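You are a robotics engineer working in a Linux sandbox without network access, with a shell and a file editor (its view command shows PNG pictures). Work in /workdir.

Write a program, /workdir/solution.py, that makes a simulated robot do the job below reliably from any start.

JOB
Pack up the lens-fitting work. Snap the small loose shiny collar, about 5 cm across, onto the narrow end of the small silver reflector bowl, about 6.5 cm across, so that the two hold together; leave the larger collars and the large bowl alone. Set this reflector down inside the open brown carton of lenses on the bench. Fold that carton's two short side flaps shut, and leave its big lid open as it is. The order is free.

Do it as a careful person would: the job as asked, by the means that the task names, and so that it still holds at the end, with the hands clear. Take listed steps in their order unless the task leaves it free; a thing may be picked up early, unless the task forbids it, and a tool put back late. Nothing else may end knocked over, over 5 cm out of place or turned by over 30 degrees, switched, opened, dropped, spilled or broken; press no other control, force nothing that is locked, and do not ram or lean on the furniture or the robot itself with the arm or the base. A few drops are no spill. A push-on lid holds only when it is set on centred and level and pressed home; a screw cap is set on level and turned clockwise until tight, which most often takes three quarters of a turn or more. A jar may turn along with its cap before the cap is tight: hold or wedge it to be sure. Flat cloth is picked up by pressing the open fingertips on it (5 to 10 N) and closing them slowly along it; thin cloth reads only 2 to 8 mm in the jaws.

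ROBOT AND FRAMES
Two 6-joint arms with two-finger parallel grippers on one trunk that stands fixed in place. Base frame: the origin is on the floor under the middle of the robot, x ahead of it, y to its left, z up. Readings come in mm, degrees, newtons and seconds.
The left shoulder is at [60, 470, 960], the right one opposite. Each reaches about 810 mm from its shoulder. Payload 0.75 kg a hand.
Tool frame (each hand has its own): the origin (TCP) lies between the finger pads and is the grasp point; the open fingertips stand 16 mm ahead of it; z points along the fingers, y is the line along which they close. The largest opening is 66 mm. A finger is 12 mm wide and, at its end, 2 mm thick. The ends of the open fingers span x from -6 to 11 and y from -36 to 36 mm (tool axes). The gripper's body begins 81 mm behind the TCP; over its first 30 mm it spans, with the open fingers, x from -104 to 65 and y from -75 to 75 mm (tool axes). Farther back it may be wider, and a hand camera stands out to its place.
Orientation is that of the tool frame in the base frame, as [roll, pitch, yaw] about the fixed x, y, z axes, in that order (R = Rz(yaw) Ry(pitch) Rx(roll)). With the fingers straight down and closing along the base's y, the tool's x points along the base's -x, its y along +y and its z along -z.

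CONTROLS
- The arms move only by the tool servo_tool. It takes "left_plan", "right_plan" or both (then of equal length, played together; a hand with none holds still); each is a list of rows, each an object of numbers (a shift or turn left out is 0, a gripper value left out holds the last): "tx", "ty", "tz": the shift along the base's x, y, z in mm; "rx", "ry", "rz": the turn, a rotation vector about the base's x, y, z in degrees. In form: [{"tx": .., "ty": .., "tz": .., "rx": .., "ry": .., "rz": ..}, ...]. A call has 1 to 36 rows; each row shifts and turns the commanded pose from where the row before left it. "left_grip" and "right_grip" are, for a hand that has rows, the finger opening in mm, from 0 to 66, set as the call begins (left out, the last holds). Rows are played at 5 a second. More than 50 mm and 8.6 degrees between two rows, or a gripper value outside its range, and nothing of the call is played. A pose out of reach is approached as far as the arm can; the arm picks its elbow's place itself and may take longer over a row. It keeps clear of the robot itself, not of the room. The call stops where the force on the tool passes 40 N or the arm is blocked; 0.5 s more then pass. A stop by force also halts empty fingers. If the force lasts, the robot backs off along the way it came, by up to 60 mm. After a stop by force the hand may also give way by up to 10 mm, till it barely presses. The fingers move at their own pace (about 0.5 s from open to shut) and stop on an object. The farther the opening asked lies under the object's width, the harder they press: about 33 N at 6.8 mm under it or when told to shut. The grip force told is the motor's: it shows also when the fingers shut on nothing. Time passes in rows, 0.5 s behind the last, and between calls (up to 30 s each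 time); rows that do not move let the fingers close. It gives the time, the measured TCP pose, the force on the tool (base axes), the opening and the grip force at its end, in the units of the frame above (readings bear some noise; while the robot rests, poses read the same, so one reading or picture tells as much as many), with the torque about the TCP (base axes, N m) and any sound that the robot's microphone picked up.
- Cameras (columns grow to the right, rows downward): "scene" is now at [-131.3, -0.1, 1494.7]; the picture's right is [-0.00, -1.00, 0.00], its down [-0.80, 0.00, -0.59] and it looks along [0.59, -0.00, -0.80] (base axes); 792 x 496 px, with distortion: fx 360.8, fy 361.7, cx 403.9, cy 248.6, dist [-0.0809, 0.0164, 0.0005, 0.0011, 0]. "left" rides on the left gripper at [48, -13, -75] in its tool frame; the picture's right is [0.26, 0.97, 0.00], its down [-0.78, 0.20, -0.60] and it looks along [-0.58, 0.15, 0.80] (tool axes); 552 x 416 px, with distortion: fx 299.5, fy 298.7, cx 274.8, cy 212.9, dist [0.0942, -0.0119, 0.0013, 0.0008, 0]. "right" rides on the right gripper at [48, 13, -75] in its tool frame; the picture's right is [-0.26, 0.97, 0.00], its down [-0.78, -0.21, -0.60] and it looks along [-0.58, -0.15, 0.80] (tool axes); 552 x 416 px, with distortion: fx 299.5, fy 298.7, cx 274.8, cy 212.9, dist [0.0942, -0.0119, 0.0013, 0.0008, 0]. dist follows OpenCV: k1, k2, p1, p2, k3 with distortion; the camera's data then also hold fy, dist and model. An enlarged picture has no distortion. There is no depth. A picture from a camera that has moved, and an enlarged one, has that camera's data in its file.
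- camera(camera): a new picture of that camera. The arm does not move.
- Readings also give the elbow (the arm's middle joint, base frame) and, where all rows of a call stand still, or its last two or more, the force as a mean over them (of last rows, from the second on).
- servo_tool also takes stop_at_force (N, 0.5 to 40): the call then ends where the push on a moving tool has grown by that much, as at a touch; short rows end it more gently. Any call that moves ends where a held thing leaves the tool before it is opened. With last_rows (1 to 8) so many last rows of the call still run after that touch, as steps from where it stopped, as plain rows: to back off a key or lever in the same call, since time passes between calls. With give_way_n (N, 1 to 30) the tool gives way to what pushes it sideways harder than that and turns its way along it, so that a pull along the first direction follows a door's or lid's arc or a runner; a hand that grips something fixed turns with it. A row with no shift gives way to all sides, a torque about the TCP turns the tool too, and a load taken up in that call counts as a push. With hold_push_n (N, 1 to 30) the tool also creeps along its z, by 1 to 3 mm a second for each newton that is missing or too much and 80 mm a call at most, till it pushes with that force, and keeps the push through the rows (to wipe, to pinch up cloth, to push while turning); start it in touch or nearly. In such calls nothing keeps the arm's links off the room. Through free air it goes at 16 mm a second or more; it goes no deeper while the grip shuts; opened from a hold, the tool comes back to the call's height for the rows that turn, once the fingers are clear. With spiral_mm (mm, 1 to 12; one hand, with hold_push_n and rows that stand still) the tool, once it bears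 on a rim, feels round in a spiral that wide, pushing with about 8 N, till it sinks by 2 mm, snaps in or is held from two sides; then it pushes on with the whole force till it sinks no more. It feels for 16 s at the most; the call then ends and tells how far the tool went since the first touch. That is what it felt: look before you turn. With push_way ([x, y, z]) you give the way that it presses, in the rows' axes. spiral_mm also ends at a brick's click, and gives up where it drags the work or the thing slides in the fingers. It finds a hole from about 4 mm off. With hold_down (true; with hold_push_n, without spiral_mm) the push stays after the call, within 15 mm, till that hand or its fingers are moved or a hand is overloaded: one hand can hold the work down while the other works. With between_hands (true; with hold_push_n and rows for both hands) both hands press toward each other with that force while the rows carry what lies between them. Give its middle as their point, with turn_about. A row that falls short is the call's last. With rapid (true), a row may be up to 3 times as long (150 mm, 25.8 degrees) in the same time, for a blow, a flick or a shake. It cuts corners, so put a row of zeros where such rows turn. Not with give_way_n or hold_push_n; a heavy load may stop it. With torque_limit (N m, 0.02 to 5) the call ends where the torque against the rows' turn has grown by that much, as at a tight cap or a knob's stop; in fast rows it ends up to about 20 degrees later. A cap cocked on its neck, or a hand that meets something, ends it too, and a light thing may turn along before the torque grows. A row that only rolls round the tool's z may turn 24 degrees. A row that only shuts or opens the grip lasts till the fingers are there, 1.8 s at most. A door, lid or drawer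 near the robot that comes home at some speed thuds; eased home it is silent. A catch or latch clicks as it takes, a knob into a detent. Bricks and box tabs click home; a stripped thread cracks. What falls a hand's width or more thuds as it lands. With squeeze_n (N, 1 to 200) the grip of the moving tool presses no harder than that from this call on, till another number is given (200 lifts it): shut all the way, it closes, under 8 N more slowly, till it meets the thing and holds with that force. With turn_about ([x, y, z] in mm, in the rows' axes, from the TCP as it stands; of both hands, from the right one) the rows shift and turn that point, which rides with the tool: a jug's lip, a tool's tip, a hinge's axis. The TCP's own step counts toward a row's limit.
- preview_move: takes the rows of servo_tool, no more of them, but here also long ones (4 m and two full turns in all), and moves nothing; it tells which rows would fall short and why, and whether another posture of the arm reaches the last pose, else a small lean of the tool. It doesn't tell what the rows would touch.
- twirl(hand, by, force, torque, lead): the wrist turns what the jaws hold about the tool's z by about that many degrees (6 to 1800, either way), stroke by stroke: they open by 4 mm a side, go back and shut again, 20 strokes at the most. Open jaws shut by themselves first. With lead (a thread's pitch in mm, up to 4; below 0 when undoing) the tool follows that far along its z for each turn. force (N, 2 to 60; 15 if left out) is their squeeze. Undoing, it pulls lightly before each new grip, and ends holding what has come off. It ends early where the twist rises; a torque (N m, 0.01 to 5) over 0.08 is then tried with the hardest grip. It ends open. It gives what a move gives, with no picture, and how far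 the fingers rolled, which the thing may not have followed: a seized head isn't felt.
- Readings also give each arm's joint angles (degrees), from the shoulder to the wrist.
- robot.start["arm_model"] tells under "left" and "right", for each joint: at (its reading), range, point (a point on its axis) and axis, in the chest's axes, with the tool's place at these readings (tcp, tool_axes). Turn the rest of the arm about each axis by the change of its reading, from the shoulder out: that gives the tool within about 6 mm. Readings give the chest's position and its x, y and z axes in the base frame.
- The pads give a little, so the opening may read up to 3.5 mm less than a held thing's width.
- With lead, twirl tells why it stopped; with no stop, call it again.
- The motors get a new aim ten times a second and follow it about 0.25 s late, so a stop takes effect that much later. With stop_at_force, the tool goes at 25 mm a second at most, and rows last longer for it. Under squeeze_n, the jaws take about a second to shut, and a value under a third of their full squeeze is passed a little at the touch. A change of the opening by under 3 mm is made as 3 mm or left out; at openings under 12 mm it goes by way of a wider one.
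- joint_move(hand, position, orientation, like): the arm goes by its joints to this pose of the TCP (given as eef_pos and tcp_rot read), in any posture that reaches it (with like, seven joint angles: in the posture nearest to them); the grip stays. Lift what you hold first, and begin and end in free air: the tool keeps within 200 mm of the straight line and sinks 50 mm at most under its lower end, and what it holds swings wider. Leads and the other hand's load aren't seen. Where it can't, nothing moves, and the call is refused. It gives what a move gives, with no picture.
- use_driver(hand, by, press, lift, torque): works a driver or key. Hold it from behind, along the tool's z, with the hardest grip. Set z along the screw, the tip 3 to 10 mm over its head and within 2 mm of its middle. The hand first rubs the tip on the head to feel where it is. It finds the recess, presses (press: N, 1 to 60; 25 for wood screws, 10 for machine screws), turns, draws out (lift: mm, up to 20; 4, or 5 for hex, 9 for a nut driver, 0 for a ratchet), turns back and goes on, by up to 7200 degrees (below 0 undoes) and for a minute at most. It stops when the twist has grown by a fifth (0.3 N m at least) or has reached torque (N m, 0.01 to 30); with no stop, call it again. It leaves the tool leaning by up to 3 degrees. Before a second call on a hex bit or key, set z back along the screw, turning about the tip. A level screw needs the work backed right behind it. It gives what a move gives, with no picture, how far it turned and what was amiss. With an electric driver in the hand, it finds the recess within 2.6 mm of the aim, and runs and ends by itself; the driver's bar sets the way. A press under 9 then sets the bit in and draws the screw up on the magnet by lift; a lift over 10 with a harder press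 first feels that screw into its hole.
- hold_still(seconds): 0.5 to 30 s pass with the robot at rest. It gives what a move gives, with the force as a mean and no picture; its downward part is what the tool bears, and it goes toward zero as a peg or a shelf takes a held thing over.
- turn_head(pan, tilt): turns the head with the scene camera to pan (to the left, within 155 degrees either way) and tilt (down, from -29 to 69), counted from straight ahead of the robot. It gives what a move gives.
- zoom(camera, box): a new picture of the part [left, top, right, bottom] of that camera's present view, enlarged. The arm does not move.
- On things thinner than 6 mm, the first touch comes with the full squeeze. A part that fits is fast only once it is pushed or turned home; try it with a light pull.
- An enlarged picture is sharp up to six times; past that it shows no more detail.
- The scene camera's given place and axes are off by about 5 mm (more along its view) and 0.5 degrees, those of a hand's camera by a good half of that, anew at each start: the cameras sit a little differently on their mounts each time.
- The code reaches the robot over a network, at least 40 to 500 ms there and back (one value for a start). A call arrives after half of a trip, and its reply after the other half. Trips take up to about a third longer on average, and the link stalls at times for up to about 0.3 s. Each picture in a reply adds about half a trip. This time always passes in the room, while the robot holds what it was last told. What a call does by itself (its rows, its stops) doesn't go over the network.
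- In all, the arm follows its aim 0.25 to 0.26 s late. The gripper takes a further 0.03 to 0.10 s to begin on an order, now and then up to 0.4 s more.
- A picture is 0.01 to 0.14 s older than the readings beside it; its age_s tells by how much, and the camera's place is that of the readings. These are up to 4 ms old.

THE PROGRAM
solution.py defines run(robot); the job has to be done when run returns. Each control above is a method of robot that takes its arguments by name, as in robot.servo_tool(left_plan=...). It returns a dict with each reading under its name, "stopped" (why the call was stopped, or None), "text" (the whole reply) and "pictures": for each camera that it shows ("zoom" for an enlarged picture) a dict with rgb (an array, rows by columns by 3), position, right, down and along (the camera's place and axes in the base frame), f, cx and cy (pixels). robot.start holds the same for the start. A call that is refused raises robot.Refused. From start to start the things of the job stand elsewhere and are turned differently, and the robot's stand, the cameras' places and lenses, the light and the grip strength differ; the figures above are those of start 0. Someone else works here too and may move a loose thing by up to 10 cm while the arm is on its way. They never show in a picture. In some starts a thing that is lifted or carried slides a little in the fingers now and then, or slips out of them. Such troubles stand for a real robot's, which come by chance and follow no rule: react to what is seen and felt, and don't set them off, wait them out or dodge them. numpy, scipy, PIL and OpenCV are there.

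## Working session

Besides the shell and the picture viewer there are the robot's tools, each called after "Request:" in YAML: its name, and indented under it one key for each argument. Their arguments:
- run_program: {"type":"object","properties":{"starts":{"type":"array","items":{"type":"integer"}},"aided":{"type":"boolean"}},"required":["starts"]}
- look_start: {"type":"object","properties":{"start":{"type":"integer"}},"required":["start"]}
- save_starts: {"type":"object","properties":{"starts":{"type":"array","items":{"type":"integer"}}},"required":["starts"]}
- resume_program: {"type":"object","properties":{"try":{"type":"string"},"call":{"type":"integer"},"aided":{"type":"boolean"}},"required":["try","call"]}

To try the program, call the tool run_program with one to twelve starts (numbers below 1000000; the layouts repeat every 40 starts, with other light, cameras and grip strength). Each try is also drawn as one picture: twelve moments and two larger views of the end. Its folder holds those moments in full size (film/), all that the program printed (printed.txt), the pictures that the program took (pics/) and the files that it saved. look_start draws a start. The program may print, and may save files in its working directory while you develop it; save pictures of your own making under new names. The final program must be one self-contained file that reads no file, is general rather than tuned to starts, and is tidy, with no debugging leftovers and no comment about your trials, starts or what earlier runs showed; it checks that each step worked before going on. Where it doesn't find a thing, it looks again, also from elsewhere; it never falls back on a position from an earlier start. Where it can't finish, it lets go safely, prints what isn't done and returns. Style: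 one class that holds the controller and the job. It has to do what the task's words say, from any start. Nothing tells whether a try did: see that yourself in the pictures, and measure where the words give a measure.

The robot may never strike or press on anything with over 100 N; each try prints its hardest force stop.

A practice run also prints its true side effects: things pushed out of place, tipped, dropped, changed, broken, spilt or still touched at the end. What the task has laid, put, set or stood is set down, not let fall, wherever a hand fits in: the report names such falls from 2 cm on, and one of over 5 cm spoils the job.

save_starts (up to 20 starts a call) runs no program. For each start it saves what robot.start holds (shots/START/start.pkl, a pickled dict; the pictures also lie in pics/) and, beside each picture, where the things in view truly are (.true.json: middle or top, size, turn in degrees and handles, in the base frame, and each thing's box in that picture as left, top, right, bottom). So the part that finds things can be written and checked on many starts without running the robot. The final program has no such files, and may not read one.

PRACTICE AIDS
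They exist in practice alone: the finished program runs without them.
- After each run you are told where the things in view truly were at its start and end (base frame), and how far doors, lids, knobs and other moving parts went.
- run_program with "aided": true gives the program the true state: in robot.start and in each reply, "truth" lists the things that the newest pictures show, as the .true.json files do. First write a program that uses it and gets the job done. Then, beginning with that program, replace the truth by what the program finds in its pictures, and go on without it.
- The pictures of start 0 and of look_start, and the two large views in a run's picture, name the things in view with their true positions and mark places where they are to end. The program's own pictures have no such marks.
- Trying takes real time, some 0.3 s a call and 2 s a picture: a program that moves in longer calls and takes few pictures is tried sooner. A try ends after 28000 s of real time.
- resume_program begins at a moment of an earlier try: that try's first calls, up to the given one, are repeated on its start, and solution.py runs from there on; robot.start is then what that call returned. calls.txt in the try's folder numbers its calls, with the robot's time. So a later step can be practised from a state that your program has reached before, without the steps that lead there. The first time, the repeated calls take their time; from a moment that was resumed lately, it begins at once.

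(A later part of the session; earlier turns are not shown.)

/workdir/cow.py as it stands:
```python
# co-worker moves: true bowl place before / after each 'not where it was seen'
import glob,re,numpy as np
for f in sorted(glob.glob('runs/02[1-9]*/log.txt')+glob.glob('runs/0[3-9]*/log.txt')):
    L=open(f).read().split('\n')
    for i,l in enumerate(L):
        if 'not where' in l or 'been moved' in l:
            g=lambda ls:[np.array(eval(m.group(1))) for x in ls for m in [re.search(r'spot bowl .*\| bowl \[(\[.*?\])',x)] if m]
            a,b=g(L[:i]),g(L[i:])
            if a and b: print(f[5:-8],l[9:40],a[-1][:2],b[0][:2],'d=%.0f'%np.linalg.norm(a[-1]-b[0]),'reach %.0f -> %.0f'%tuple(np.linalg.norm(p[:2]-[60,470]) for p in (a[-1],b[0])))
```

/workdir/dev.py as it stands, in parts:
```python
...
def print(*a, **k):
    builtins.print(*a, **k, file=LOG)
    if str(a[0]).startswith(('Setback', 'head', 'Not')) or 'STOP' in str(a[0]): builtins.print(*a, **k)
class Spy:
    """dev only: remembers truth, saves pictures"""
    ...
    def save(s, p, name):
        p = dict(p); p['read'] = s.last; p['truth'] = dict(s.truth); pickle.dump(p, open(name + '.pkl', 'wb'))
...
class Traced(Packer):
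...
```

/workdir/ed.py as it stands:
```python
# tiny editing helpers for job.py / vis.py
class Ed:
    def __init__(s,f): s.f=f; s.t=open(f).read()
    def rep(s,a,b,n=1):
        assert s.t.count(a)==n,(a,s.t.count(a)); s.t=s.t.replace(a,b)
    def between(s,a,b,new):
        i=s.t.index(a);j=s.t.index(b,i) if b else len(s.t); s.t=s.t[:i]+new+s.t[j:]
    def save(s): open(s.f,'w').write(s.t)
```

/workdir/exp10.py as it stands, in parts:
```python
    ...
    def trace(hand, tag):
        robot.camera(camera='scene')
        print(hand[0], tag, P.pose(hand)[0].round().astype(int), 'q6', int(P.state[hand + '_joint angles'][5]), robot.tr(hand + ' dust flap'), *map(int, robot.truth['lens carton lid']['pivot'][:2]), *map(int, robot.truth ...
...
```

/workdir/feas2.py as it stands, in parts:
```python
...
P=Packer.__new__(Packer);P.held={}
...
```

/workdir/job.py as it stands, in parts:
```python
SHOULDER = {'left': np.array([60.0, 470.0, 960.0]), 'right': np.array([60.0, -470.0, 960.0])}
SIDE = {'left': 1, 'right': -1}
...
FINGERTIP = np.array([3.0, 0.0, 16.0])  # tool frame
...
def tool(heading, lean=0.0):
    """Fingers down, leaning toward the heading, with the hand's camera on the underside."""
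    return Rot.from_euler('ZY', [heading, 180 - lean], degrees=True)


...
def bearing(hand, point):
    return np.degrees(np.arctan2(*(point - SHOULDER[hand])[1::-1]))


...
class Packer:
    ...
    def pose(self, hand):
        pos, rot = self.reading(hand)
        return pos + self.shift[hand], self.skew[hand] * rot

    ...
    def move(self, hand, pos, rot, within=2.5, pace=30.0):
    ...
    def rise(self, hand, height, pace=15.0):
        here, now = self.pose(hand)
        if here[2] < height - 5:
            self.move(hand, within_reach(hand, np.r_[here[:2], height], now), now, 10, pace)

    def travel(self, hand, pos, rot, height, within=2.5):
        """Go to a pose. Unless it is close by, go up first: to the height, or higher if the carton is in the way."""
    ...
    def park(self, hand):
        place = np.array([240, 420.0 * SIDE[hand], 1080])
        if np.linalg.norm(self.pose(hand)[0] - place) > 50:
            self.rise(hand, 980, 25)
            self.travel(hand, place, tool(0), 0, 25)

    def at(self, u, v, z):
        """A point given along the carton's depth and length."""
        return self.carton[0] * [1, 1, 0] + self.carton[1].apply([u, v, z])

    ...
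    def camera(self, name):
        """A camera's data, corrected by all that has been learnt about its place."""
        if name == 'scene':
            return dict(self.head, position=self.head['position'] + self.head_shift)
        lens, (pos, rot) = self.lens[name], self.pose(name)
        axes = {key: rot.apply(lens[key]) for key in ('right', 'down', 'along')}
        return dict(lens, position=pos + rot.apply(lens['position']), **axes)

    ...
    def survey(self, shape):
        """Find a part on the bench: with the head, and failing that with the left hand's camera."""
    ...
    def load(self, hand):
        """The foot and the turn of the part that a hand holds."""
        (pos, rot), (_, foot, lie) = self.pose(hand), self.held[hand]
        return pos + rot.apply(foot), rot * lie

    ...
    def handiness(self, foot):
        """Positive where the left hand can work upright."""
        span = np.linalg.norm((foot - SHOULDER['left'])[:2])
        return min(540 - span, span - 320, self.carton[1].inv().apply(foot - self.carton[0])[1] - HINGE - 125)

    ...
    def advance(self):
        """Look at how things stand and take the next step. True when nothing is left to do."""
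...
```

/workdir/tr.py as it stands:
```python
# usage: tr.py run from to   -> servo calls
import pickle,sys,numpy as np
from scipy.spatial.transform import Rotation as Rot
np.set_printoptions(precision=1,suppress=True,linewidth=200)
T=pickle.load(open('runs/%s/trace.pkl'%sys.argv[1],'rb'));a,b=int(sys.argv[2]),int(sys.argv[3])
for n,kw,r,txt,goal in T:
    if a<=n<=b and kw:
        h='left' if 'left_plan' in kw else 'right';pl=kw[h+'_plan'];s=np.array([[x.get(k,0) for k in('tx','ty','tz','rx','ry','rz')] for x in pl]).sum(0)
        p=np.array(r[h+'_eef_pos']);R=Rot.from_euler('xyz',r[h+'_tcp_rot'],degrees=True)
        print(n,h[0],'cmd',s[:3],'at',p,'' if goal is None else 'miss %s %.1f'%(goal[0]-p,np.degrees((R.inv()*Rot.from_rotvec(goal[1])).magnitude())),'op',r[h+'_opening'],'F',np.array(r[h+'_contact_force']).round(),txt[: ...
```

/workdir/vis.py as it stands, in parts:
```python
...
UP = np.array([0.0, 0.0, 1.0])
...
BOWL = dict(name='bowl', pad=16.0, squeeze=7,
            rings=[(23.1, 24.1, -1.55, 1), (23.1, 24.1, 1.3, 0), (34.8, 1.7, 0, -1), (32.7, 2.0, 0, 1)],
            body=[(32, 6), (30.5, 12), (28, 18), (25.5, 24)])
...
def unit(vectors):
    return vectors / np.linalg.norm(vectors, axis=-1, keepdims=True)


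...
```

Request:
run_program:
  starts: [34,46]
  aided: true

```text
start 34: the program ran to its end; ended at 207 s after 141 calls; force stops 0; side effects: none; picture: runs/028_start34/film.png
truly, at the start (base frame, mm): reflector bowl middle [702.0, 198.0, 776.0], turned -68.0 degrees; lens carton top [462.0, -68.0, 764.0], turned -90.0 degrees; right dust flap middle [428.0, -255.0, 870.0], turned to 196.1 degrees (shut 0.0, open 190.0); left dust flap middle [495.0, 121.0, 869.0], turned to 193.4 degrees (shut 0.0, open 190.0); lens carton lid middle [330.0, -44.0, 819.0], turned to 232.2 degrees (shut 0.0, open 190.0); lens middle [405.0, -134.0, 790.0], turned -83.0 degrees; lens middle [407.0, -134.0, 787.0], turned -76.0 degrees; lens middle [415.0, -85.0, 787.0], turned -73.0 degrees; lens carton middle [462.0, -68.0, 820.0], turned -100.0 degrees; tuck flap middle [263.0, -33.0, 754.0], turned to 38.0 degrees (shut 0.0, open 100.0); tissue paper middle [434.0, -50.0, 786.0], its own corners [[410.0, -20.0, 779.0], [407.0, -75.0, 792.0], [457.0, -77.0, 796.0], [460.0, -22.0, 780.0]], 100% lying open; tissue paper middle [470.0, -110.0, 793.0], its own corners [[427.0, -94.0, 793.0], [444.0, -148.0, 792.0], [512.0, -126.0, 791.0], [495.0, -72.0, 793.0]], 100% lying open; tissue paper middle [470.0, -160.0, 790.0], its own corners [[425.0, -136.0, 798.0], [431.0, -182.0, 770.0], [515.0, -185.0, 785.0], [509.0, -129.0, 788.0]], 92% lying open; tissue paper middle [473.0, -166.0, 794.0], its own corners [[437.0, -136.0, 799.0], [430.0, -187.0, 788.0], [509.0, -192.0, 778.0], [516.0, -146.0, 800.0]], 94% lying open; yellow screwdriver middle [562.0, 841.0, 771.0], turned 12.0 degrees; right direction switch middle [504.0, -418.0, 1143.0],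 slid to -0.0 (shut 0.0, open 10.0)
truly, at the end (base frame, mm): reflector bowl middle [513.0, 341.0, 776.0], turned -168.0 degrees; right dust flap middle [428.0, -254.0, 870.0], turned to 196.9 degrees (shut 0.0, open 190.0); left dust flap middle [480.0, 38.0, 880.0], turned to -0.0 degrees (shut 0.0, open 190.0); reflector collar middle [460.0, 260.0, 774.0], turned -90.0 degrees; large reflector collar middle [712.0, 483.0, 780.0], turned -28.0 degrees; large reflector collar middle [568.0, 602.0, 780.0], turned -22.0 degrees; right direction switch middle [504.0, -418.0, 1143.0], slid to -0.0 (shut 0.0, open 10.0); electric screwdriver middle [526.0, -405.0, 1085.0], turned -60.0 degrees; large reflector collar middle [738.0, 572.0, 780.0], turned -42.0 degrees; right start lever middle [538.0, -426.0, 1057.0], turned to -0.0 degrees (shut 0.0, open 4.0); right torque collar middle [525.0, -405.0, 971.0], turned to 60.0 degrees (shut 0.0, open 200.0); right driver bit middle [524.0, -405.0, 917.0], turned to -0.0 degrees (shut 0.0, open 360.0); large reflector bowl middle [632.0, 678.0, 782.0], turned -42.0 degrees; tissue paper middle [488.0, -20.0, 782.0], its own corners [[432.0, -7.0, 778.0], [463.0, -66.0, 799.0], [545.0, -35.0, 784.0], [514.0, 29.0, 774.0]], 99% lying open; tissue paper middle [487.0, -25.0, 786.0], its own corners [[444.0, 13.0, 784.0], [438.0, -47.0, 800.0], [531.0, -63.0, 790.0], [538.0, 1.0, 785.0]], 96% lying open; tissue paper middle [494.0, -26.0, 790.0], its own corners [[489.0, 25.0, 788.0], [442.0, -23.0, 790.0], [500.0, -75.0, 793.0], [546.0, -30.0, 785.0]], 99% lying open
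truly, parts that move: right dust flap turns from 0 (shut) to 190 (open) degrees: 196.1 at the start, 196.1 to 196.9 on the way, 196.9 at the end; left dust flap turns from 0 (shut) to 190 (open) degrees: 193.4 at the start, -0 to 193.4 on the way, -0 at the end; lens carton lid turns from 0 (shut) to 190 (open) degrees: 232.2 at the start, 232.2 to 232.8 on the way, 232.8 at the end; tuck flap turns from 0 (shut) to 100 (open) degrees: 38 at the start, 38 to 38 on the way, 38 at the end; right direction switch slides from 0 (shut) to 10 (open) mm: -0 at the start, -0 to -0 on the way, -0 at the end; right torque collar turns from 0 (shut) to 200 (open) degrees: 60 at the start, 60 to 60 on the way, 60 at the end; right driver bit turns from 0 (shut) to 360 (open) degrees: -0 at the start, -0 to -0 on the way, -0 at the end; right start lever turns from 0 (shut) to 4 (open) degrees: -0 at the start, -0 to -0 on the way, -0 at the end
Setback in prep the fingers missed the bowl

start 46: the program ran to its end; ended at 182 s after 115 calls; force stops 1, the hardest at 40 N; side effects: none; picture: runs/028_start46/film.png
truly, at the start (base frame, mm): reflector bowl middle [639.0, 116.0, 776.0], turned 166.0 degrees; lens carton top [462.0, -68.0, 764.0], turned -90.0 degrees; right dust flap middle [428.0, -255.0, 870.0], turned to 196.1 degrees (shut 0.0, open 190.0); left dust flap middle [495.0, 121.0, 869.0], turned to 193.4 degrees (shut 0.0, open 190.0); lens carton lid middle [330.0, -44.0, 819.0], turned to 232.2 degrees (shut 0.0, open 190.0); tuck flap middle [263.0, -33.0, 754.0], turned to 38.0 degrees (shut 0.0, open 100.0); lens carton middle [462.0, -68.0, 820.0], turned -100.0 degrees; tissue paper middle [434.0, -50.0, 786.0], its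 own corners [[410.0, -20.0, 779.0], [407.0, -75.0, 792.0], [457.0, -77.0, 796.0], [460.0, -22.0, 780.0]], 100% lying open; tissue paper middle [470.0, -110.0, 793.0], its own corners [[427.0, -94.0, 793.0], [444.0, -148.0, 792.0], [512.0, -126.0, 791.0], [495.0, -72.0, 793.0]], 100% lying open; tissue paper middle [470.0, -160.0, 790.0], its own corners [[425.0, -136.0, 798.0], [431.0, -182.0, 770.0], [515.0, -185.0, 785.0], [509.0, -129.0, 788.0]], 92% lying open; tissue paper middle [473.0, -166.0, 794.0], its own corners [[437.0, -136.0, 799.0], [430.0, -187.0, 788.0], [509.0, -192.0, 778.0], [516.0, -146.0, 800.0]], 94% lying open; reflector collar middle [460.0, 260.0, 774.0], turned -90.0 degrees; lens middle [455.0, -143.0, 772.0], turned -63.0 degrees; tissue paper middle [487.0, -25.0, 786.0], its own corners [[444.0, 13.0, 784.0], [438.0, -47.0, 800.0], [531.0, -63.0, 790.0], [538.0, 1.0, 785.0]], 96% lying open; tissue paper middle [494.0, -26.0, 790.0], its own corners [[489.0, 25.0, 788.0], [442.0, -23.0, 790.0], [500.0, -75.0, 793.0], [546.0, -30.0, 785.0]], 99% lying open; tissue paper middle [488.0, -20.0, 782.0], its own corners [[432.0, -7.0, 778.0], [463.0, -66.0, 799.0], [545.0, -35.0, 784.0], [514.0, 29.0, 774.0]], 99% lying open
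truly, at the end (base frame, mm): reflector bowl middle [647.0, 112.0, 776.0], turned 163.0 degrees; right dust flap middle [428.0, -255.0, 870.0], turned to 197.0 degrees (shut 0.0, open 190.0); left dust flap middle [480.0, 38.0, 880.0], turned to -0.0 degrees (shut 0.0, open 190.0); right direction switch middle [504.0, -418.0, 1143.0], slid to -0.0 (shut 0.0, open 10.0); electric screwdriver middle [526.0, -405.0, 1085.0], turned -60.0 degrees; right start lever middle [538.0, -426.0, 1057.0], turned to -0.0 degrees (shut 0.0, open 4.0); right torque collar middle [525.0, -405.0, 971.0], turned to 60.0 degrees (shut 0.0, open 200.0); reflector collar middle [460.0, 260.0, 774.0], turned -90.0 degrees; right driver bit middle [524.0, -405.0, 917.0], turned to -0.0 degrees (shut 0.0, open 360.0); tissue paper middle [510.0, 256.0, 762.0], its own corners [[501.0, 253.0, 764.0], [506.0, 247.0, 760.0], [519.0, 258.0, 760.0], [513.0, 265.0, 760.0]], 100% lying open; lens middle [536.0, 40.0, 768.0], turned -52.0 degrees; tissue paper middle [463.0, -315.0, 762.0], its own corners [[424.0, -296.0, 762.0], [445.0, -355.0, 762.0], [503.0, -333.0, 762.0], [482.0, -275.0, 762.0]], 100% lying open; lens middle [538.0, 41.0, 765.0], turned -77.0 degrees; tissue paper middle [494.0, -26.0, 790.0], its own corners [[489.0, 25.0, 788.0], [442.0, -23.0, 790.0], [500.0, -75.0, 793.0], [546.0, -30.0, 785.0]], 99% lying open; tissue paper middle [488.0, -20.0, 782.0], its own corners [[432.0, -7.0, 778.0], [463.0, -66.0, 799.0], [545.0, -35.0, 784.0], [514.0, 29.0, 774.0]], 99% lying open; tissue paper middle [488.0, -25.0, 786.0], its own corners [[444.0, 13.0, 784.0], [438.0, -47.0, 800.0], [531.0, -63.0, 790.0], [538.0, 1.0, 785.0]], 96% lying open
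truly, parts that move: right dust flap turns from 0 (shut) to 190 (open) degrees: 196.1 at the start, 196.1 to 197 on the way, 197 at the end; left dust flap turns from 0 (shut) to 190 (open) degrees: 193.4 at the start, -0 to 193.4 on the way, -0 at the end; lens carton lid turns from 0 (shut) to 190 (open) degrees: 232.2 at the start, 232.2 to 232.9 on the way, 232.9 at the end; tuck flap turns from 0 (shut) to 100 (open) degrees: 38 at the start, 38 to 38 on the way, 38 at the end; right direction switch slides from 0 (shut) to 10 (open) mm: -0 at the start, -0 to -0 on the way, -0 at the end; right driver bit turns from 0 (shut) to 360 (open) degrees: -0 at the start, -0 to -0 on the way, -0 at the end; right torque collar turns from 0 (shut) to 200 (open) degrees: 60 at the start, 60 to 60 on the way, 60 at the end; right start lever turns from 0 (shut) to 4 (open) degrees: -0 at the start, -0 to -0 on the way, -0 at the end
  #86 STOP stopped in row 3 (left hand): the force on the tool passed its limit at 40 N (the readings
Setback in prep the fingers missed the bowl
Setback the left hand could not get to where it was sent
Setback the left hand could not get to where it was sent
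Setback the left hand could not get to where it was sent
Setback the left hand could not get to where it was sent
```

```bash
cd /workdir && for s in 34 46; do sed -n '/far test/,$p' runs/028_start$s/log.txt | cut -c1-160 | head -24; done; python3 tr.py 028_start46 62 115 | cut -c1-150; ls runs/028_start34/*look_bowl* runs/028_start46/*look_bowl*
```

```text
far test [701.7 199.2 760. ] [758.4 175.3 760. ]
#75 6 look bowl [716.2 207.7 766.4] [-1.8 -1.9] 0.54 | bowl [[702.0, 198.0, 776.0], -68.0, 0]
#75 clips 101.0
#80 7 look bowl [718.2 206.8 758.5] [-1.1  0.1] 0.53 | bowl [[702.0, 198.0, 776.0], -68.0, 0]
#80 clips 114.0
#83 8 look bowl [724.9 203.7 762. ] [ 0.7 -0.4] 0.47 | bowl [[714.0, 194.0, 776.0], -69.0, 0]
#83 clips 113.0
#87 width 0.0
Setback in prep the fingers missed the bowl
#94 carton [458.8 -66.8 881.5] -10.0 {1: 2.0, -1: 195.0} 0.93 | l [-0.0] r [196.9]
#97 9 spot bowl [752.5 185.8 759.3] [ 0. -0.] 0.68 | bowl [[752.0, 185.0, 776.0], -72.0, 0]
#97 clips 104.0
#100 10 spot collar [460.5 263.1 757.6] [ 0. -0.] 0.65 | collar [[460.0, 260.0, 774.0], -90.0, 0]
#108 11 look bowl [756.2 199.5 750.5] [1.3 1.6] 0.64 | bowl [[752.0, 185.0, 776.0], -72.0, 0]
#108 clips 107.0
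#110 12 look bowl [758.  197.  760.4] [-0.3  0.1] 0.64 | bowl [[752.0, 185.0, 776.0], -72.0, 0]
#110 clips 109.0
#112 13 look bowl [757.7 196.3 760.5] [ 0.  -0.2] 0.59 | bowl [[752.0, 185.0, 776.0], -72.0, 0]
#112 clips 110.0
#119 width 60.5
#122 14 held bowl [748.1 199.1 776.7] [0.7 0.7] 0.49 | bowl [[744.0, 187.0, 792.0], -72.0, 0]
#122 bring 16.0 [-22.4  50. ] -119.45 [518.9 343.2 760. ]
#130 15 held bowl [516.  340.2 770.2] [ 1.7 -0.7] 0.48 | bowl [[509.0, 341.0, 776.0], -168.0, 0]
-0.3 -0.3 0.2 0.3 0.3 0.0 0.2 0.4 #138 stood [519.4 341.4 770.3]
far test [641.  112.4 760. ] [705.6  72.7 760. ]
#74 6 look bowl [636.  104.6 763.1] [-2.9 -0.2] 0.55 | bowl [[639.0, 116.0, 776.0], 166.0, 0]
#74 clips 166.0
#77 7 look bowl [635.5 106.8 760.6] [-0.  -0.2] 0.49 | bowl [[639.0, 116.0, 776.0], 167.0, 0]
#77 clips 166.0
  #86 STOP stopped in row 3 (left hand): the force on the tool passed its limit at 40 N (the readings
#88 width 0.0
Setback in prep the fingers missed the bowl
Setback the left hand could not get to where it was sent
Setback the left hand could not get to where it was sent
Setback the left hand could not get to where it was sent
Setback the left hand could not get to where it was sent
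69 l cmd [ 367.1 -287.8 -222.1] at [603.9 134.8 846. ] miss [ 0.9 -0.1  8.6] 2.2 op 0.0 F [-9.  6. 10.] 
70 l cmd [ 3.  -1.4 23.6] at [605.5 134.3 848. ] miss [-0.7  0.4  6.6] 1.6 op 0.0 F [ 3. -1. -4.] 
71 l cmd [ -5.6   3.5 -63.5] at [602.4 134.  811.1] miss [ 2.4  0.7 -2. ] 2.2 op 0.0 F [-1.  1.  6.] 
72 l cmd [ 2.4  0.7 -2. ] at [601.1 136.3 805.8] miss [ 3.7 -1.6  3.3] 0.5 op 0.0 F [-15.   8.   5.] 
73 l cmd [ 3.7 -1.6  3.3] at [605.6 134.5 809.3] miss [-0.8  0.2 -0.2] 0.2 op 0.0 F [-15.   7.   5.] 
75 l cmd [  8.1 -13.8  -9. ] at [615.7 123.5 799.1] miss [-2.7 -2.3  0.7] 0.7 op 0.0 F [-14.   7.   8.] 
76 l cmd [ 0.6 -4.5 21.3] at [614.5 121.1 799.9] miss [-1.5  0.1 -0.1] 0.8 op 0.0 F [14. -6. -8.] 
78 l cmd [  3.9  -3.8 -25.8] at [623.5 113.8 801.2] miss [-3.4  2.4 -7.2] 1.4 op 0.0 F [-14.   8.   9.] 
79 l cmd [-5.   3.4 -9.6] at [623.5 113.8 801.1] miss [-3.4  2.4 -7.1] 1.3 op 0.0 F [ 3. -2.  8.] 
80 l cmd [-3.4  2.4 -7.1] at [622.8 114.7 801.2] miss [-2.7  1.5 -7.2] 0.7 op 0.0 F [ 7. -3. 10.] 
81 l cmd [-2.7  1.5 -7.2] at [622.6 114.6 801.2] miss [-2.5  1.6 -7.2] 0.7 op 0.0 F [ 8. -4. 13.] 
82 l cmd [-2.5  1.6 -7.2] at [622.6 114.7 801.2] miss [-2.5  1.5 -7.2] 0.7 op 0.0 F [ 6. -3. 18.] 
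83 l cmd [ 11.6  -7.2 -10.2] at [633.8 108.7 796.4] miss [ -3.2   1.1 -11. ] 1.0 op 0.0 F [-14.   8.  24.] 
84 l cmd [ -6.    2.9 -15.4] at [634.  108.9 796.3] miss [ -3.4   0.9 -10.9] 1.2 op 0.0 F [-3.  4. 28.] 
85 l cmd [ -3.4   0.9 -10.9] at [634.1 108.6 796.2] miss [ -3.5   1.2 -10.8] 1.2 op 0.0 F [-6.  4. 34.] 
86 l cmd [ -3.5   1.2 -10.8] at [634.9 109.4 796.9] miss [ -4.3   0.4 -11.5] 1.5 op 0.0 F [ 1.  1. -2.] clock: 144.4
left_eef_pos: [634.9, 109.4, 796.9]
left_tcp_rot: [-178.9, 57.7, 149.9]
left_contact_force: [0.6, 1.1, -2.2]
left_torque: [0.01, -0.04, -0.05]
left_opening: 0.0
left_finger_force: 0.0
left_joint angles: [32.3, 53.3, 0.0, 75.5, -172.9, 6.5, 174.1]
left_elbow: [292.9, 322.1, 1092.2]
right_eef_pos: [233.1, -421.1, 1084.8]
right_tcp_rot: [179.4, 0.9, 180.0]
right_contact_force: [0.0, 0.0,
87 l cmd [ -8.9   3.3 -27.2] at [634.5 108.9 797. ] miss [ -3.9   0.9 -11.6] 1.4 op 0.0 F [ 6. -4. 10.] 
88 l cmd [0. 0. 0.] at [634.5 109.  797. ]  op 0.0 F [ 6. -3.  9.] 
89 l cmd [0. 0. 0.] at [636.  109.2 801.1]  op 66.0 F [-7.  2.  2.] 
90 l cmd [  1.5  -1.  213.2] at [627.3 112.4 873. ] miss [  8.7  -3.2 108.8] 0.6 op 66.0 F [ 12.  -5. -10.] 
91 l cmd [  8.7  -3.2 108.8] at [633.7 107.7 934. ] miss [ 2.3  1.5 47.8] 1.4 op 66.0 F [-0.  0. -9.] 
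92 l cmd [ 2.3  1.5 47.8] at [638.3 110.8 970.2] miss [-2.3 -1.6 11.6] 1.2 op 66.0 F [ 7. -4. -8.] 
93 l cmd [-2.3 -1.6 11.6] at [638.1 111.2 981.9] miss [-2.1 -2.  -0.1] 1.4 op 66.0 F [ 7. -6. -5.] 
94 l cmd [ 0.   0.  99.9] at [638.5 111.2 982.6] miss [-0.4  0.  99.2] 0.0 op 66.0 F [ 7. -6. -6.] 
95 l cmd [-0.4  0.  99.2] at [ 642.   112.3 1086.4] miss [-3.9 -1.1 -4.6] 0.8 op 66.0 F [-3.  1. -7.] 
96 l cmd [-402.   307.7   -4.6] at [ 642.   112.2 1087.1] miss [-402.   307.8   -5.3] 65.6 op 66.0 F [-2. -1. -7.] 
97 l cmd [-402.   307.8   -5.3] at [ 629.1  125.2 1087.4] miss [-389.1  294.8   -5.6] 64.1 op 66.0 F [ 21. -14.   4.] 
98 l cmd [-389.1  294.8   -5.6] at [ 613.6  138.2 1089. ] miss [-373.6  281.8   -7.2] 62.3 op 66.0 F [ 21. -12.   2.] 
99 l cmd [-373.6  281.8   -7.2] at [ 600.   152.5 1091.1] miss [-360.   267.5   -9.3] 60.3 op 66.0 F [ 20. -12.   3.] 
100 l cmd [-360.   267.5   -9.3] at [ 592.1  159.7 1092.3] miss [-352.1  260.3  -10.5] 59.4 op 66.0 F [ 18. -11.   3.] 
101 l cmd [-352.1  260.3  -10.5] at [ 576.7  174.7 1092.6] miss [-336.7  245.3  -10.8] 57.4 op 66.0 F [ 18. -11.   3.] 
102 l cmd [-336.7  245.3  -10.8] at [ 569.3  181.2 1093.2] miss [-329.3  238.8  -11.4] 56.4 op 66.0 F [ 17. -10.   3.] 
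103 l cmd [-329.3  238.8  -11.4] at [ 561.   188.  1092.9] miss [-321.   232.   -11.1] 55.2 op 66.0 F [14. -7. -0.] 
104 l cmd [-321.   232.   -11.1] at [ 553.5  196.7 1093.7] miss [-313.5  223.3  -11.9] 54.1 op 66.0 F [ 17. -11.   3.] 
105 l cmd [-313.5  223.3  -11.9] at [ 546.5  203.7 1093.5] miss [-306.5  216.3  -11.7] 53.2 op 66.0 F [14. -8.  1.] 
106 l cmd [-306.5  216.3  -11.7] at [ 539.7  211.  1093.5] miss [-299.7  209.   -11.7] 52.1 op 66.0 F [17. -9.  1.] 
107 l cmd [-299.7  209.   -11.7] at [ 531.7  216.9 1094.4] miss [-291.7  203.1  -12.6] 51.2 op 66.0 F [16. -9.  3.] 
108 l cmd [-291.7  203.1  -12.6] at [ 524.6  224.4 1095.1] miss [-284.6  195.6  -13.3] 50.3 op 66.0 F [16. -9.  3.] 
109 l cmd [-284.6  195.6  -13.3] at [ 516.   230.5 1094.8] miss [-276.   189.5  -13. ] 49.3 op 66.0 F [16. -9.  3.] 
110 l cmd [-276.   189.5  -13. ] at [ 508.7  238.4 1096.3] miss [-268.7  181.6  -14.5] 48.3 op 66.0 F [14. -8.  3.] 
111 l cmd [-268.7  181.6  -14.5] at [ 501.9  245.6 1095.3] miss [-261.9  174.4  -13.5] 47.1 op 66.0 F [13. -7.  1.] 
112 l cmd [-261.9  174.4  -13.5] at [ 493.6  253.7 1094.5] miss [-253.6  166.3  -12.7] 45.9 op 66.0 F [12. -8.  1.] 
113 l cmd [-253.6  166.3  -12.7] at [ 486.5  259.9 1096.1] miss [-246.5  160.1  -14.3] 44.9 op 66.0 F [14. -7.  3.] 
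114 l cmd [-246.5  160.1  -14.3] at [ 478.7  267.8 1095.8] miss [-238.7  152.2  -14. ] 44.0 op 66.0 F [14. -8.  3.] 
115 l cmd [-238.7  152.2  -14. ] at [ 472.3  273.5 1095.7] miss [-232.3  146.5  -13.9] 42.7 op 66.0 F [14. -8.  4.] 
runs/028_start34/06_look_bowl.pkl
runs/028_start34/07_look_bowl.pkl
runs/028_start34/08_look_bowl.pkl
runs/028_start34/11_look_bowl.pkl
runs/028_start34/12_look_bowl.pkl
runs/028_start34/13_look_bowl.pkl
runs/028_start46/06_look_bowl.pkl
runs/028_start46/07_look_bowl.pkl
```

```bash
cd /workdir && cat > sing.py <<'E'
import pickle,sys,glob,numpy as np
np.set_printoptions(precision=0,suppress=True,linewidth=200)
for d in sorted(sum((glob.glob('runs/'+a) for a in sys.argv[1:]),[])):
    T=pickle.load(open(d+'/trace.pkl','rb'));out=[]
    for h in('left','right'):
        Q=np.array([r[h+'_joint angles'] for n,kw,r,t,g in T]);N=[t[0] for t in T];i=np.abs(Q[:,5]).argmin()
        slow=[(n,int(np.linalg.norm(g[0]-r[h+'_eef_pos']))) for n,kw,r,t,g in T if g is not None and h+'_plan' in kw and np.linalg.norm(g[0]-r[h+'_eef_pos'])>35]
        out.append('%s q6min %.0f@%d q5 %.0f..%.0f q7 %.0f..%.0f slow %s'%(h[0],Q[i,5],N[i],Q[:,4].min(),Q[:,4].max(),Q[:,6].min(),Q[:,6].max(),slow))
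    print(d[5:],' | '.join(out))
E
python3 sing.py '026*' '027*' 028_start34; python3 - <<'E'
import pickle
s=pickle.load(open('/workdir/shots/0/start.pkl','rb'))
m=s['arm_model']['left'];print([(j['range']) for j in (m['joints'] if 'joints' in m else m)] if not isinstance(m,dict) or 'joints' in m else m)
E
```

```text
026_start25 l q6min 29@38 q5 -147..37 q7 -117..166 slow [] | r q6min 36@351 q5 -38..97 q7 -164..83 slow []
026_start27 l q6min 25@33 q5 -143..6 q7 -32..162 slow [] | r q6min 41@269 q5 -40..85 q7 -154..78 slow []
026_start3 l q6min 31@36 q5 -146..34 q7 -117..164 slow [] | r q6min 37@321 q5 -40..95 q7 -162..85 slow []
026_start4 l q6min 28@36 q5 -146..7 q7 -45..169 slow [] | r q6min 43@217 q5 -31..92 q7 -155..76 slow []
026_start5 l q6min 30@303 q5 -146..60 q7 -110..169 slow [] | r q6min 37@341 q5 -40..94 q7 -163..85 slow []
026_start7 l q6min 35@205 q5 -132..18 q7 -94..162 slow [] | r q6min 36@319 q5 -14..86 q7 -169..63 slow []
026_start8 l q6min 26@90 q5 -133..32 q7 -135..164 slow [] | r q6min 37@302 q5 -13..87 q7 -170..62 slow []
026_start9 l q6min 31@238 q5 -140..0 q7 -4..169 slow [] | r q6min 34@275 q5 -24..96 q7 -168..74 slow []
027_start50 l q6min 30@33 q5 -147..0 q7 -3..167 slow [] | r q6min 35@288 q5 -39..95 q7 -163..84 slow []
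027_start51 l q6min 35@36 q5 -132..25 q7 -108..162 slow [] | r q6min 39@367 q5 -18..87 q7 -171..66 slow []
027_start53 l q6min 34@88 q5 -131..0 q7 -39..157 slow [] | r q6min 42@258 q5 -15..85 q7 -167..64 slow []
027_start54 l q6min 28@38 q5 -147..2 q7 -44..168 slow [] | r q6min 40@336 q5 -38..93 q7 -160..83 slow []
027_start55 l q6min 27@37 q5 -147..22 q7 -74..170 slow [] | r q6min 41@231 q5 -31..93 q7 -155..78 slow []
027_start57 l q6min 28@53 q5 -147..17 q7 -101..172 slow [] | r q6min 44@251 q5 -30..92 q7 -155..76 slow []
027_start58 l q6min 27@40 q5 -147..10 q7 -43..170 slow [] | r q6min 38@303 q5 -38..92 q7 -160..81 slow []
027_start59 l q6min 31@51 q5 -148..1 q7 -20..174 slow [] | r q6min 29@255 q5 -46..107 q7 -169..98 slow []
027_start60 l q6min 29@37 q5 -147..1 q7 -45..168 slow [] | r q6min 34@318 q5 -40..96 q7 -164..85 slow []
027_start61 l q6min 32@54 q5 -142..11 q7 -22..173 slow [] | r q6min 31@296 q5 -29..99 q7 -172..79 slow []
027_start62 l q6min 27@36 q5 -147..3 q7 -46..168 slow [] | r q6min 36@276 q5 -42..95 q7 -164..88 slow []
027_start63 l q6min 33@36 q5 -146..0 q7 -86..163 slow [] | r q6min 38@301 q5 -34..94 q7 -161..78 slow []
028_start34 l q6min 2@76 q5 -148..159 q7 -156..171 slow [(123, 43)] | r q6min 97@3 q5 0..1 q7 14..60 slow []
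{'at': [-43.76, 2.52, 0.0, 83.39, -0.09, 96.08, -43.73], 'range': [[-175.0, 175.0], [-104.0, 70.0], [0.0, 0.0], [2.0, 178.0], [-175.0, 175.0], [-105.0, 126.0], [-175.0, 175.0]], 'point': [[60.0, 470.0, -48.1], [60.0, 470.0, 0.0], [60.0, 470.0, 0.0], [112.5, 520.3, 297.1], [256.6, 658.2, 311.4], [328.6, 727.2, 318.5], [325.9, 724.8, 213.8]], 'axis': [[0.0, 0.0, -1.0], [-0.6916, 0.7223, 0.0], [0.0, 0.0, 0.0], [-0.6916, 0.7223, 0.0], [-0.7205, -0.6898, -0.0714], [-0.6917, 0.7222, 0.0016], [0.0262, 0.0229, 0.9994]], 'slides': [False, False, False, False, False, False, False], 'tcp': [323.5, 722.6, 118.9], 'tool_axes': [[-0.9997, -0.0011, 0.0254], [-0.0017, 0.9997, -0.0229], [-0.0254, -0.0229, -0.9994]]}
```

```bash
cd /workdir && python3 - <<'E'
from ed import Ed
e=Ed('job.py')
e.between("    def park(self, hand):","    def at(self",'''    def park(self, hand):
        """Draw a hand back out of the head's view; by the joints, if its wrist is caught straight or has tipped over."""
        place, (twist, bend) = np.array([240, 420.0 * SIDE[hand], 1080]), self.state[hand + '_joint angles'][4:6]
        if bend < 15 or abs(twist) > 160:
            self.rise(hand, 1050, 25)
            self.state = self.robot.joint_move(hand=hand, position=place.tolist(), orientation=[180, 0, 180],
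                                               like=[0, 0, 0, 85, 0, 95, 0])
        elif np.linalg.norm(self.pose(hand)[0] - place) > 50:
            self.rise(hand, 980, 25)
            self.travel(hand, place, tool(0), 0, 25)

''')
e.save()
E
cat > exp14.py <<'E'

def run(robot):
    robot.start['pictures'] = {c: robot.camera(camera=c)['pictures'][c] for c in ('scene', 'left', 'right')}
    robot = Spy(robot); P = Traced(robot)
    for _ in range(2):
        try: P.park('left')
        except Setback as s: print('Setback', s)
        print('head', robot.n, P.state['left_joint angles'], P.state['left_eef_pos'], P.state.get('stopped'))
    P.move('left', np.array([400, 400, 950.]), tool(-30, 20)); print('head', robot.n, P.state['left_joint angles'], P.state['left_eef_pos'])
E
cat vis.py job.py dev.py exp14.py > solution.py && python3 -c "import solution"; sed -n '88,91p' runs/028_start46/calls.txt | cut -c1-150
```

```text
88 148.6 s servo_tool
89 150.4 s servo_tool
90 152.4 s servo_tool
91 154.3 s servo_tool
```

Request:
resume_program:
  try: "028_start46"
  call: 89
  aided: true

```text
start 46: the program ran to its end; ended at 171 s after 13 calls; force stops 1, the hardest at 40 N; side effects: none; picture: runs/029_start46/film.png
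truly, at the start (base frame, mm): reflector bowl middle [639.0, 116.0, 776.0], turned 166.0 degrees; lens carton top [462.0, -68.0, 764.0], turned -90.0 degrees; right dust flap middle [428.0, -255.0, 870.0], turned to 196.1 degrees (shut 0.0, open 190.0); left dust flap middle [495.0, 121.0, 869.0], turned to 193.4 degrees (shut 0.0, open 190.0); lens carton lid middle [330.0, -44.0, 819.0], turned to 232.2 degrees (shut 0.0, open 190.0); tuck flap middle [263.0, -33.0, 754.0], turned to 38.0 degrees (shut 0.0, open 100.0); lens carton middle [462.0, -68.0, 820.0], turned -100.0 degrees; tissue paper middle [434.0, -50.0, 786.0], its own corners [[410.0, -20.0, 779.0], [407.0, -75.0, 792.0], [457.0, -77.0, 796.0], [460.0, -22.0, 780.0]], 100% lying open; tissue paper middle [470.0, -110.0, 793.0], its own corners [[427.0, -94.0, 793.0], [444.0, -148.0, 792.0], [512.0, -126.0, 791.0], [495.0, -72.0, 793.0]], 100% lying open; tissue paper middle [470.0, -160.0, 790.0], its own corners [[425.0, -136.0, 798.0], [431.0, -182.0, 770.0], [515.0, -185.0, 785.0], [509.0, -129.0, 788.0]], 92% lying open; tissue paper middle [473.0, -166.0, 794.0], its own corners [[437.0, -136.0, 799.0], [430.0, -187.0, 788.0], [509.0, -192.0, 778.0], [516.0, -146.0, 800.0]], 94% lying open; reflector collar middle [460.0, 260.0, 774.0], turned -90.0 degrees; lens middle [455.0, -143.0, 772.0], turned -63.0 degrees; tissue paper middle [487.0, -25.0, 786.0], its own corners [[444.0, 13.0, 784.0], [438.0, -47.0, 800.0], [531.0, -63.0, 790.0], [538.0, 1.0, 785.0]], 96% lying open; tissue paper middle [494.0, -26.0, 790.0], its own corners [[489.0, 25.0, 788.0], [442.0, -23.0, 790.0], [500.0, -75.0, 793.0], [546.0, -30.0, 785.0]], 99% lying open; tissue paper middle [488.0, -20.0, 782.0], its own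 corners [[432.0, -7.0, 778.0], [463.0, -66.0, 799.0], [545.0, -35.0, 784.0], [514.0, 29.0, 774.0]], 99% lying open
truly, at the end (base frame, mm): reflector bowl middle [647.0, 112.0, 776.0], turned 163.0 degrees; right dust flap middle [428.0, -255.0, 870.0], turned to 197.0 degrees (shut 0.0, open 190.0); left dust flap middle [480.0, 38.0, 880.0], turned to -0.0 degrees (shut 0.0, open 190.0); reflector collar middle [460.0, 260.0, 774.0], turned -90.0 degrees; right direction switch middle [504.0, -418.0, 1143.0], slid to -0.0 (shut 0.0, open 10.0); electric screwdriver middle [526.0, -405.0, 1085.0], turned -60.0 degrees; right start lever middle [538.0, -426.0, 1057.0], turned to -0.0 degrees (shut 0.0, open 4.0); right torque collar middle [525.0, -405.0, 971.0], turned to 60.0 degrees (shut 0.0, open 200.0); large reflector collar middle [568.0, 602.0, 780.0], turned -22.0 degrees; right driver bit middle [524.0, -405.0, 917.0], turned to -0.0 degrees (shut 0.0, open 360.0); large reflector collar middle [712.0, 483.0, 780.0], turned -28.0 degrees; large reflector bowl middle [632.0, 678.0, 782.0], turned -42.0 degrees; tissue paper middle [463.0, -315.0, 762.0], its own corners [[424.0, -296.0, 762.0], [445.0, -355.0, 762.0], [503.0, -333.0, 762.0], [482.0, -275.0, 762.0]], 100% lying open; large reflector collar middle [738.0, 572.0, 780.0], turned -42.0 degrees
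truly, parts that move: right dust flap turns from 0 (shut) to 190 (open) degrees: 196.1 at the start, 196.1 to 197 on the way, 197 at the end; left dust flap turns from 0 (shut) to 190 (open) degrees: 193.4 at the start, -0 to 193.4 on the way, -0 at the end; lens carton lid turns from 0 (shut) to 190 (open) degrees: 232.2 at the start, 232.2 to 232.9 on the way, 232.9 at the end; tuck flap turns from 0 (shut) to 100 (open) degrees: 38 at the start, 38 to 38 on the way, 38 at the end; right direction switch slides from 0 (shut) to 10 (open) mm: -0 at the start, -0 to -0 on the way, -0 at the end; right driver bit turns from 0 (shut) to 360 (open) degrees: -0 at the start, -0 to -0 on the way, -0 at the end; right start lever turns from 0 (shut) to 4 (open) degrees: -0 at the start, -0 to -0 on the way, -0 at the end; right torque collar turns from 0 (shut) to 200 (open) degrees: 60 at the start, 60 to 60 on the way, 60 at the end
Setback the left hand could not get to where it was sent
head 5 [31.3, 33.6, 0.0, 65.0, -175.5, -23.4, 175.5] [639.0, 110.0, 1026.3] None
head 7 [15.8, -31.3, 0.0, 115.7, -0.2, 96.7, 15.7] [243.0, 418.8, 1076.9] None
head 10 [7.4, -8.9, 0.0, 124.3, 10.4, 46.5, -28.8] [400.6, 399.7, 949.5]
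```

```bash
cd /workdir && cat > exp13.py <<'E'

def run(robot):
    robot = Spy(robot); P = Traced(robot)
    try:
        while P.flaps[1] > 8: P.advance()
        P.survey(BOWL); foot = P.places['bowl']
        d = unit((foot - SHOULDER['left']) * [1, 1, 0]); r = np.linalg.norm((foot - SHOULDER['left'])[:2])
        rot = tool(bearing('left', foot), 35); goal = 748 if r > 690 else 738 if r > 670 else 725
        print('far test', foot, r, goal)
        P.travel('left', foot - 60 * d + 12 * UP - rot.apply(FINGERTIP), rot, 900, 3)
        P.move('left', foot + (goal - r - 33) * d + 12 * UP - rot.apply(FINGERTIP), rot, 4, 6)
        P.move('left', foot - 60 * d + 50 * UP - rot.apply(FINGERTIP), rot, 10, 15)
    except Setback as s: print('Setback in prep', s)
    try:
        for _ in range(4):
            try:
                P.advance()
                if P.snapped or P.handiness(P.places['bowl']) > 0: break
            except Setback as s: print('Setback', s)
    finally: pickle.dump(robot.trace, open('trace.pkl', 'wb'))
E
cat vis.py job.py dev.py exp13.py > solution.py && python3 -c "import solution"
```

```text
(no output)
```

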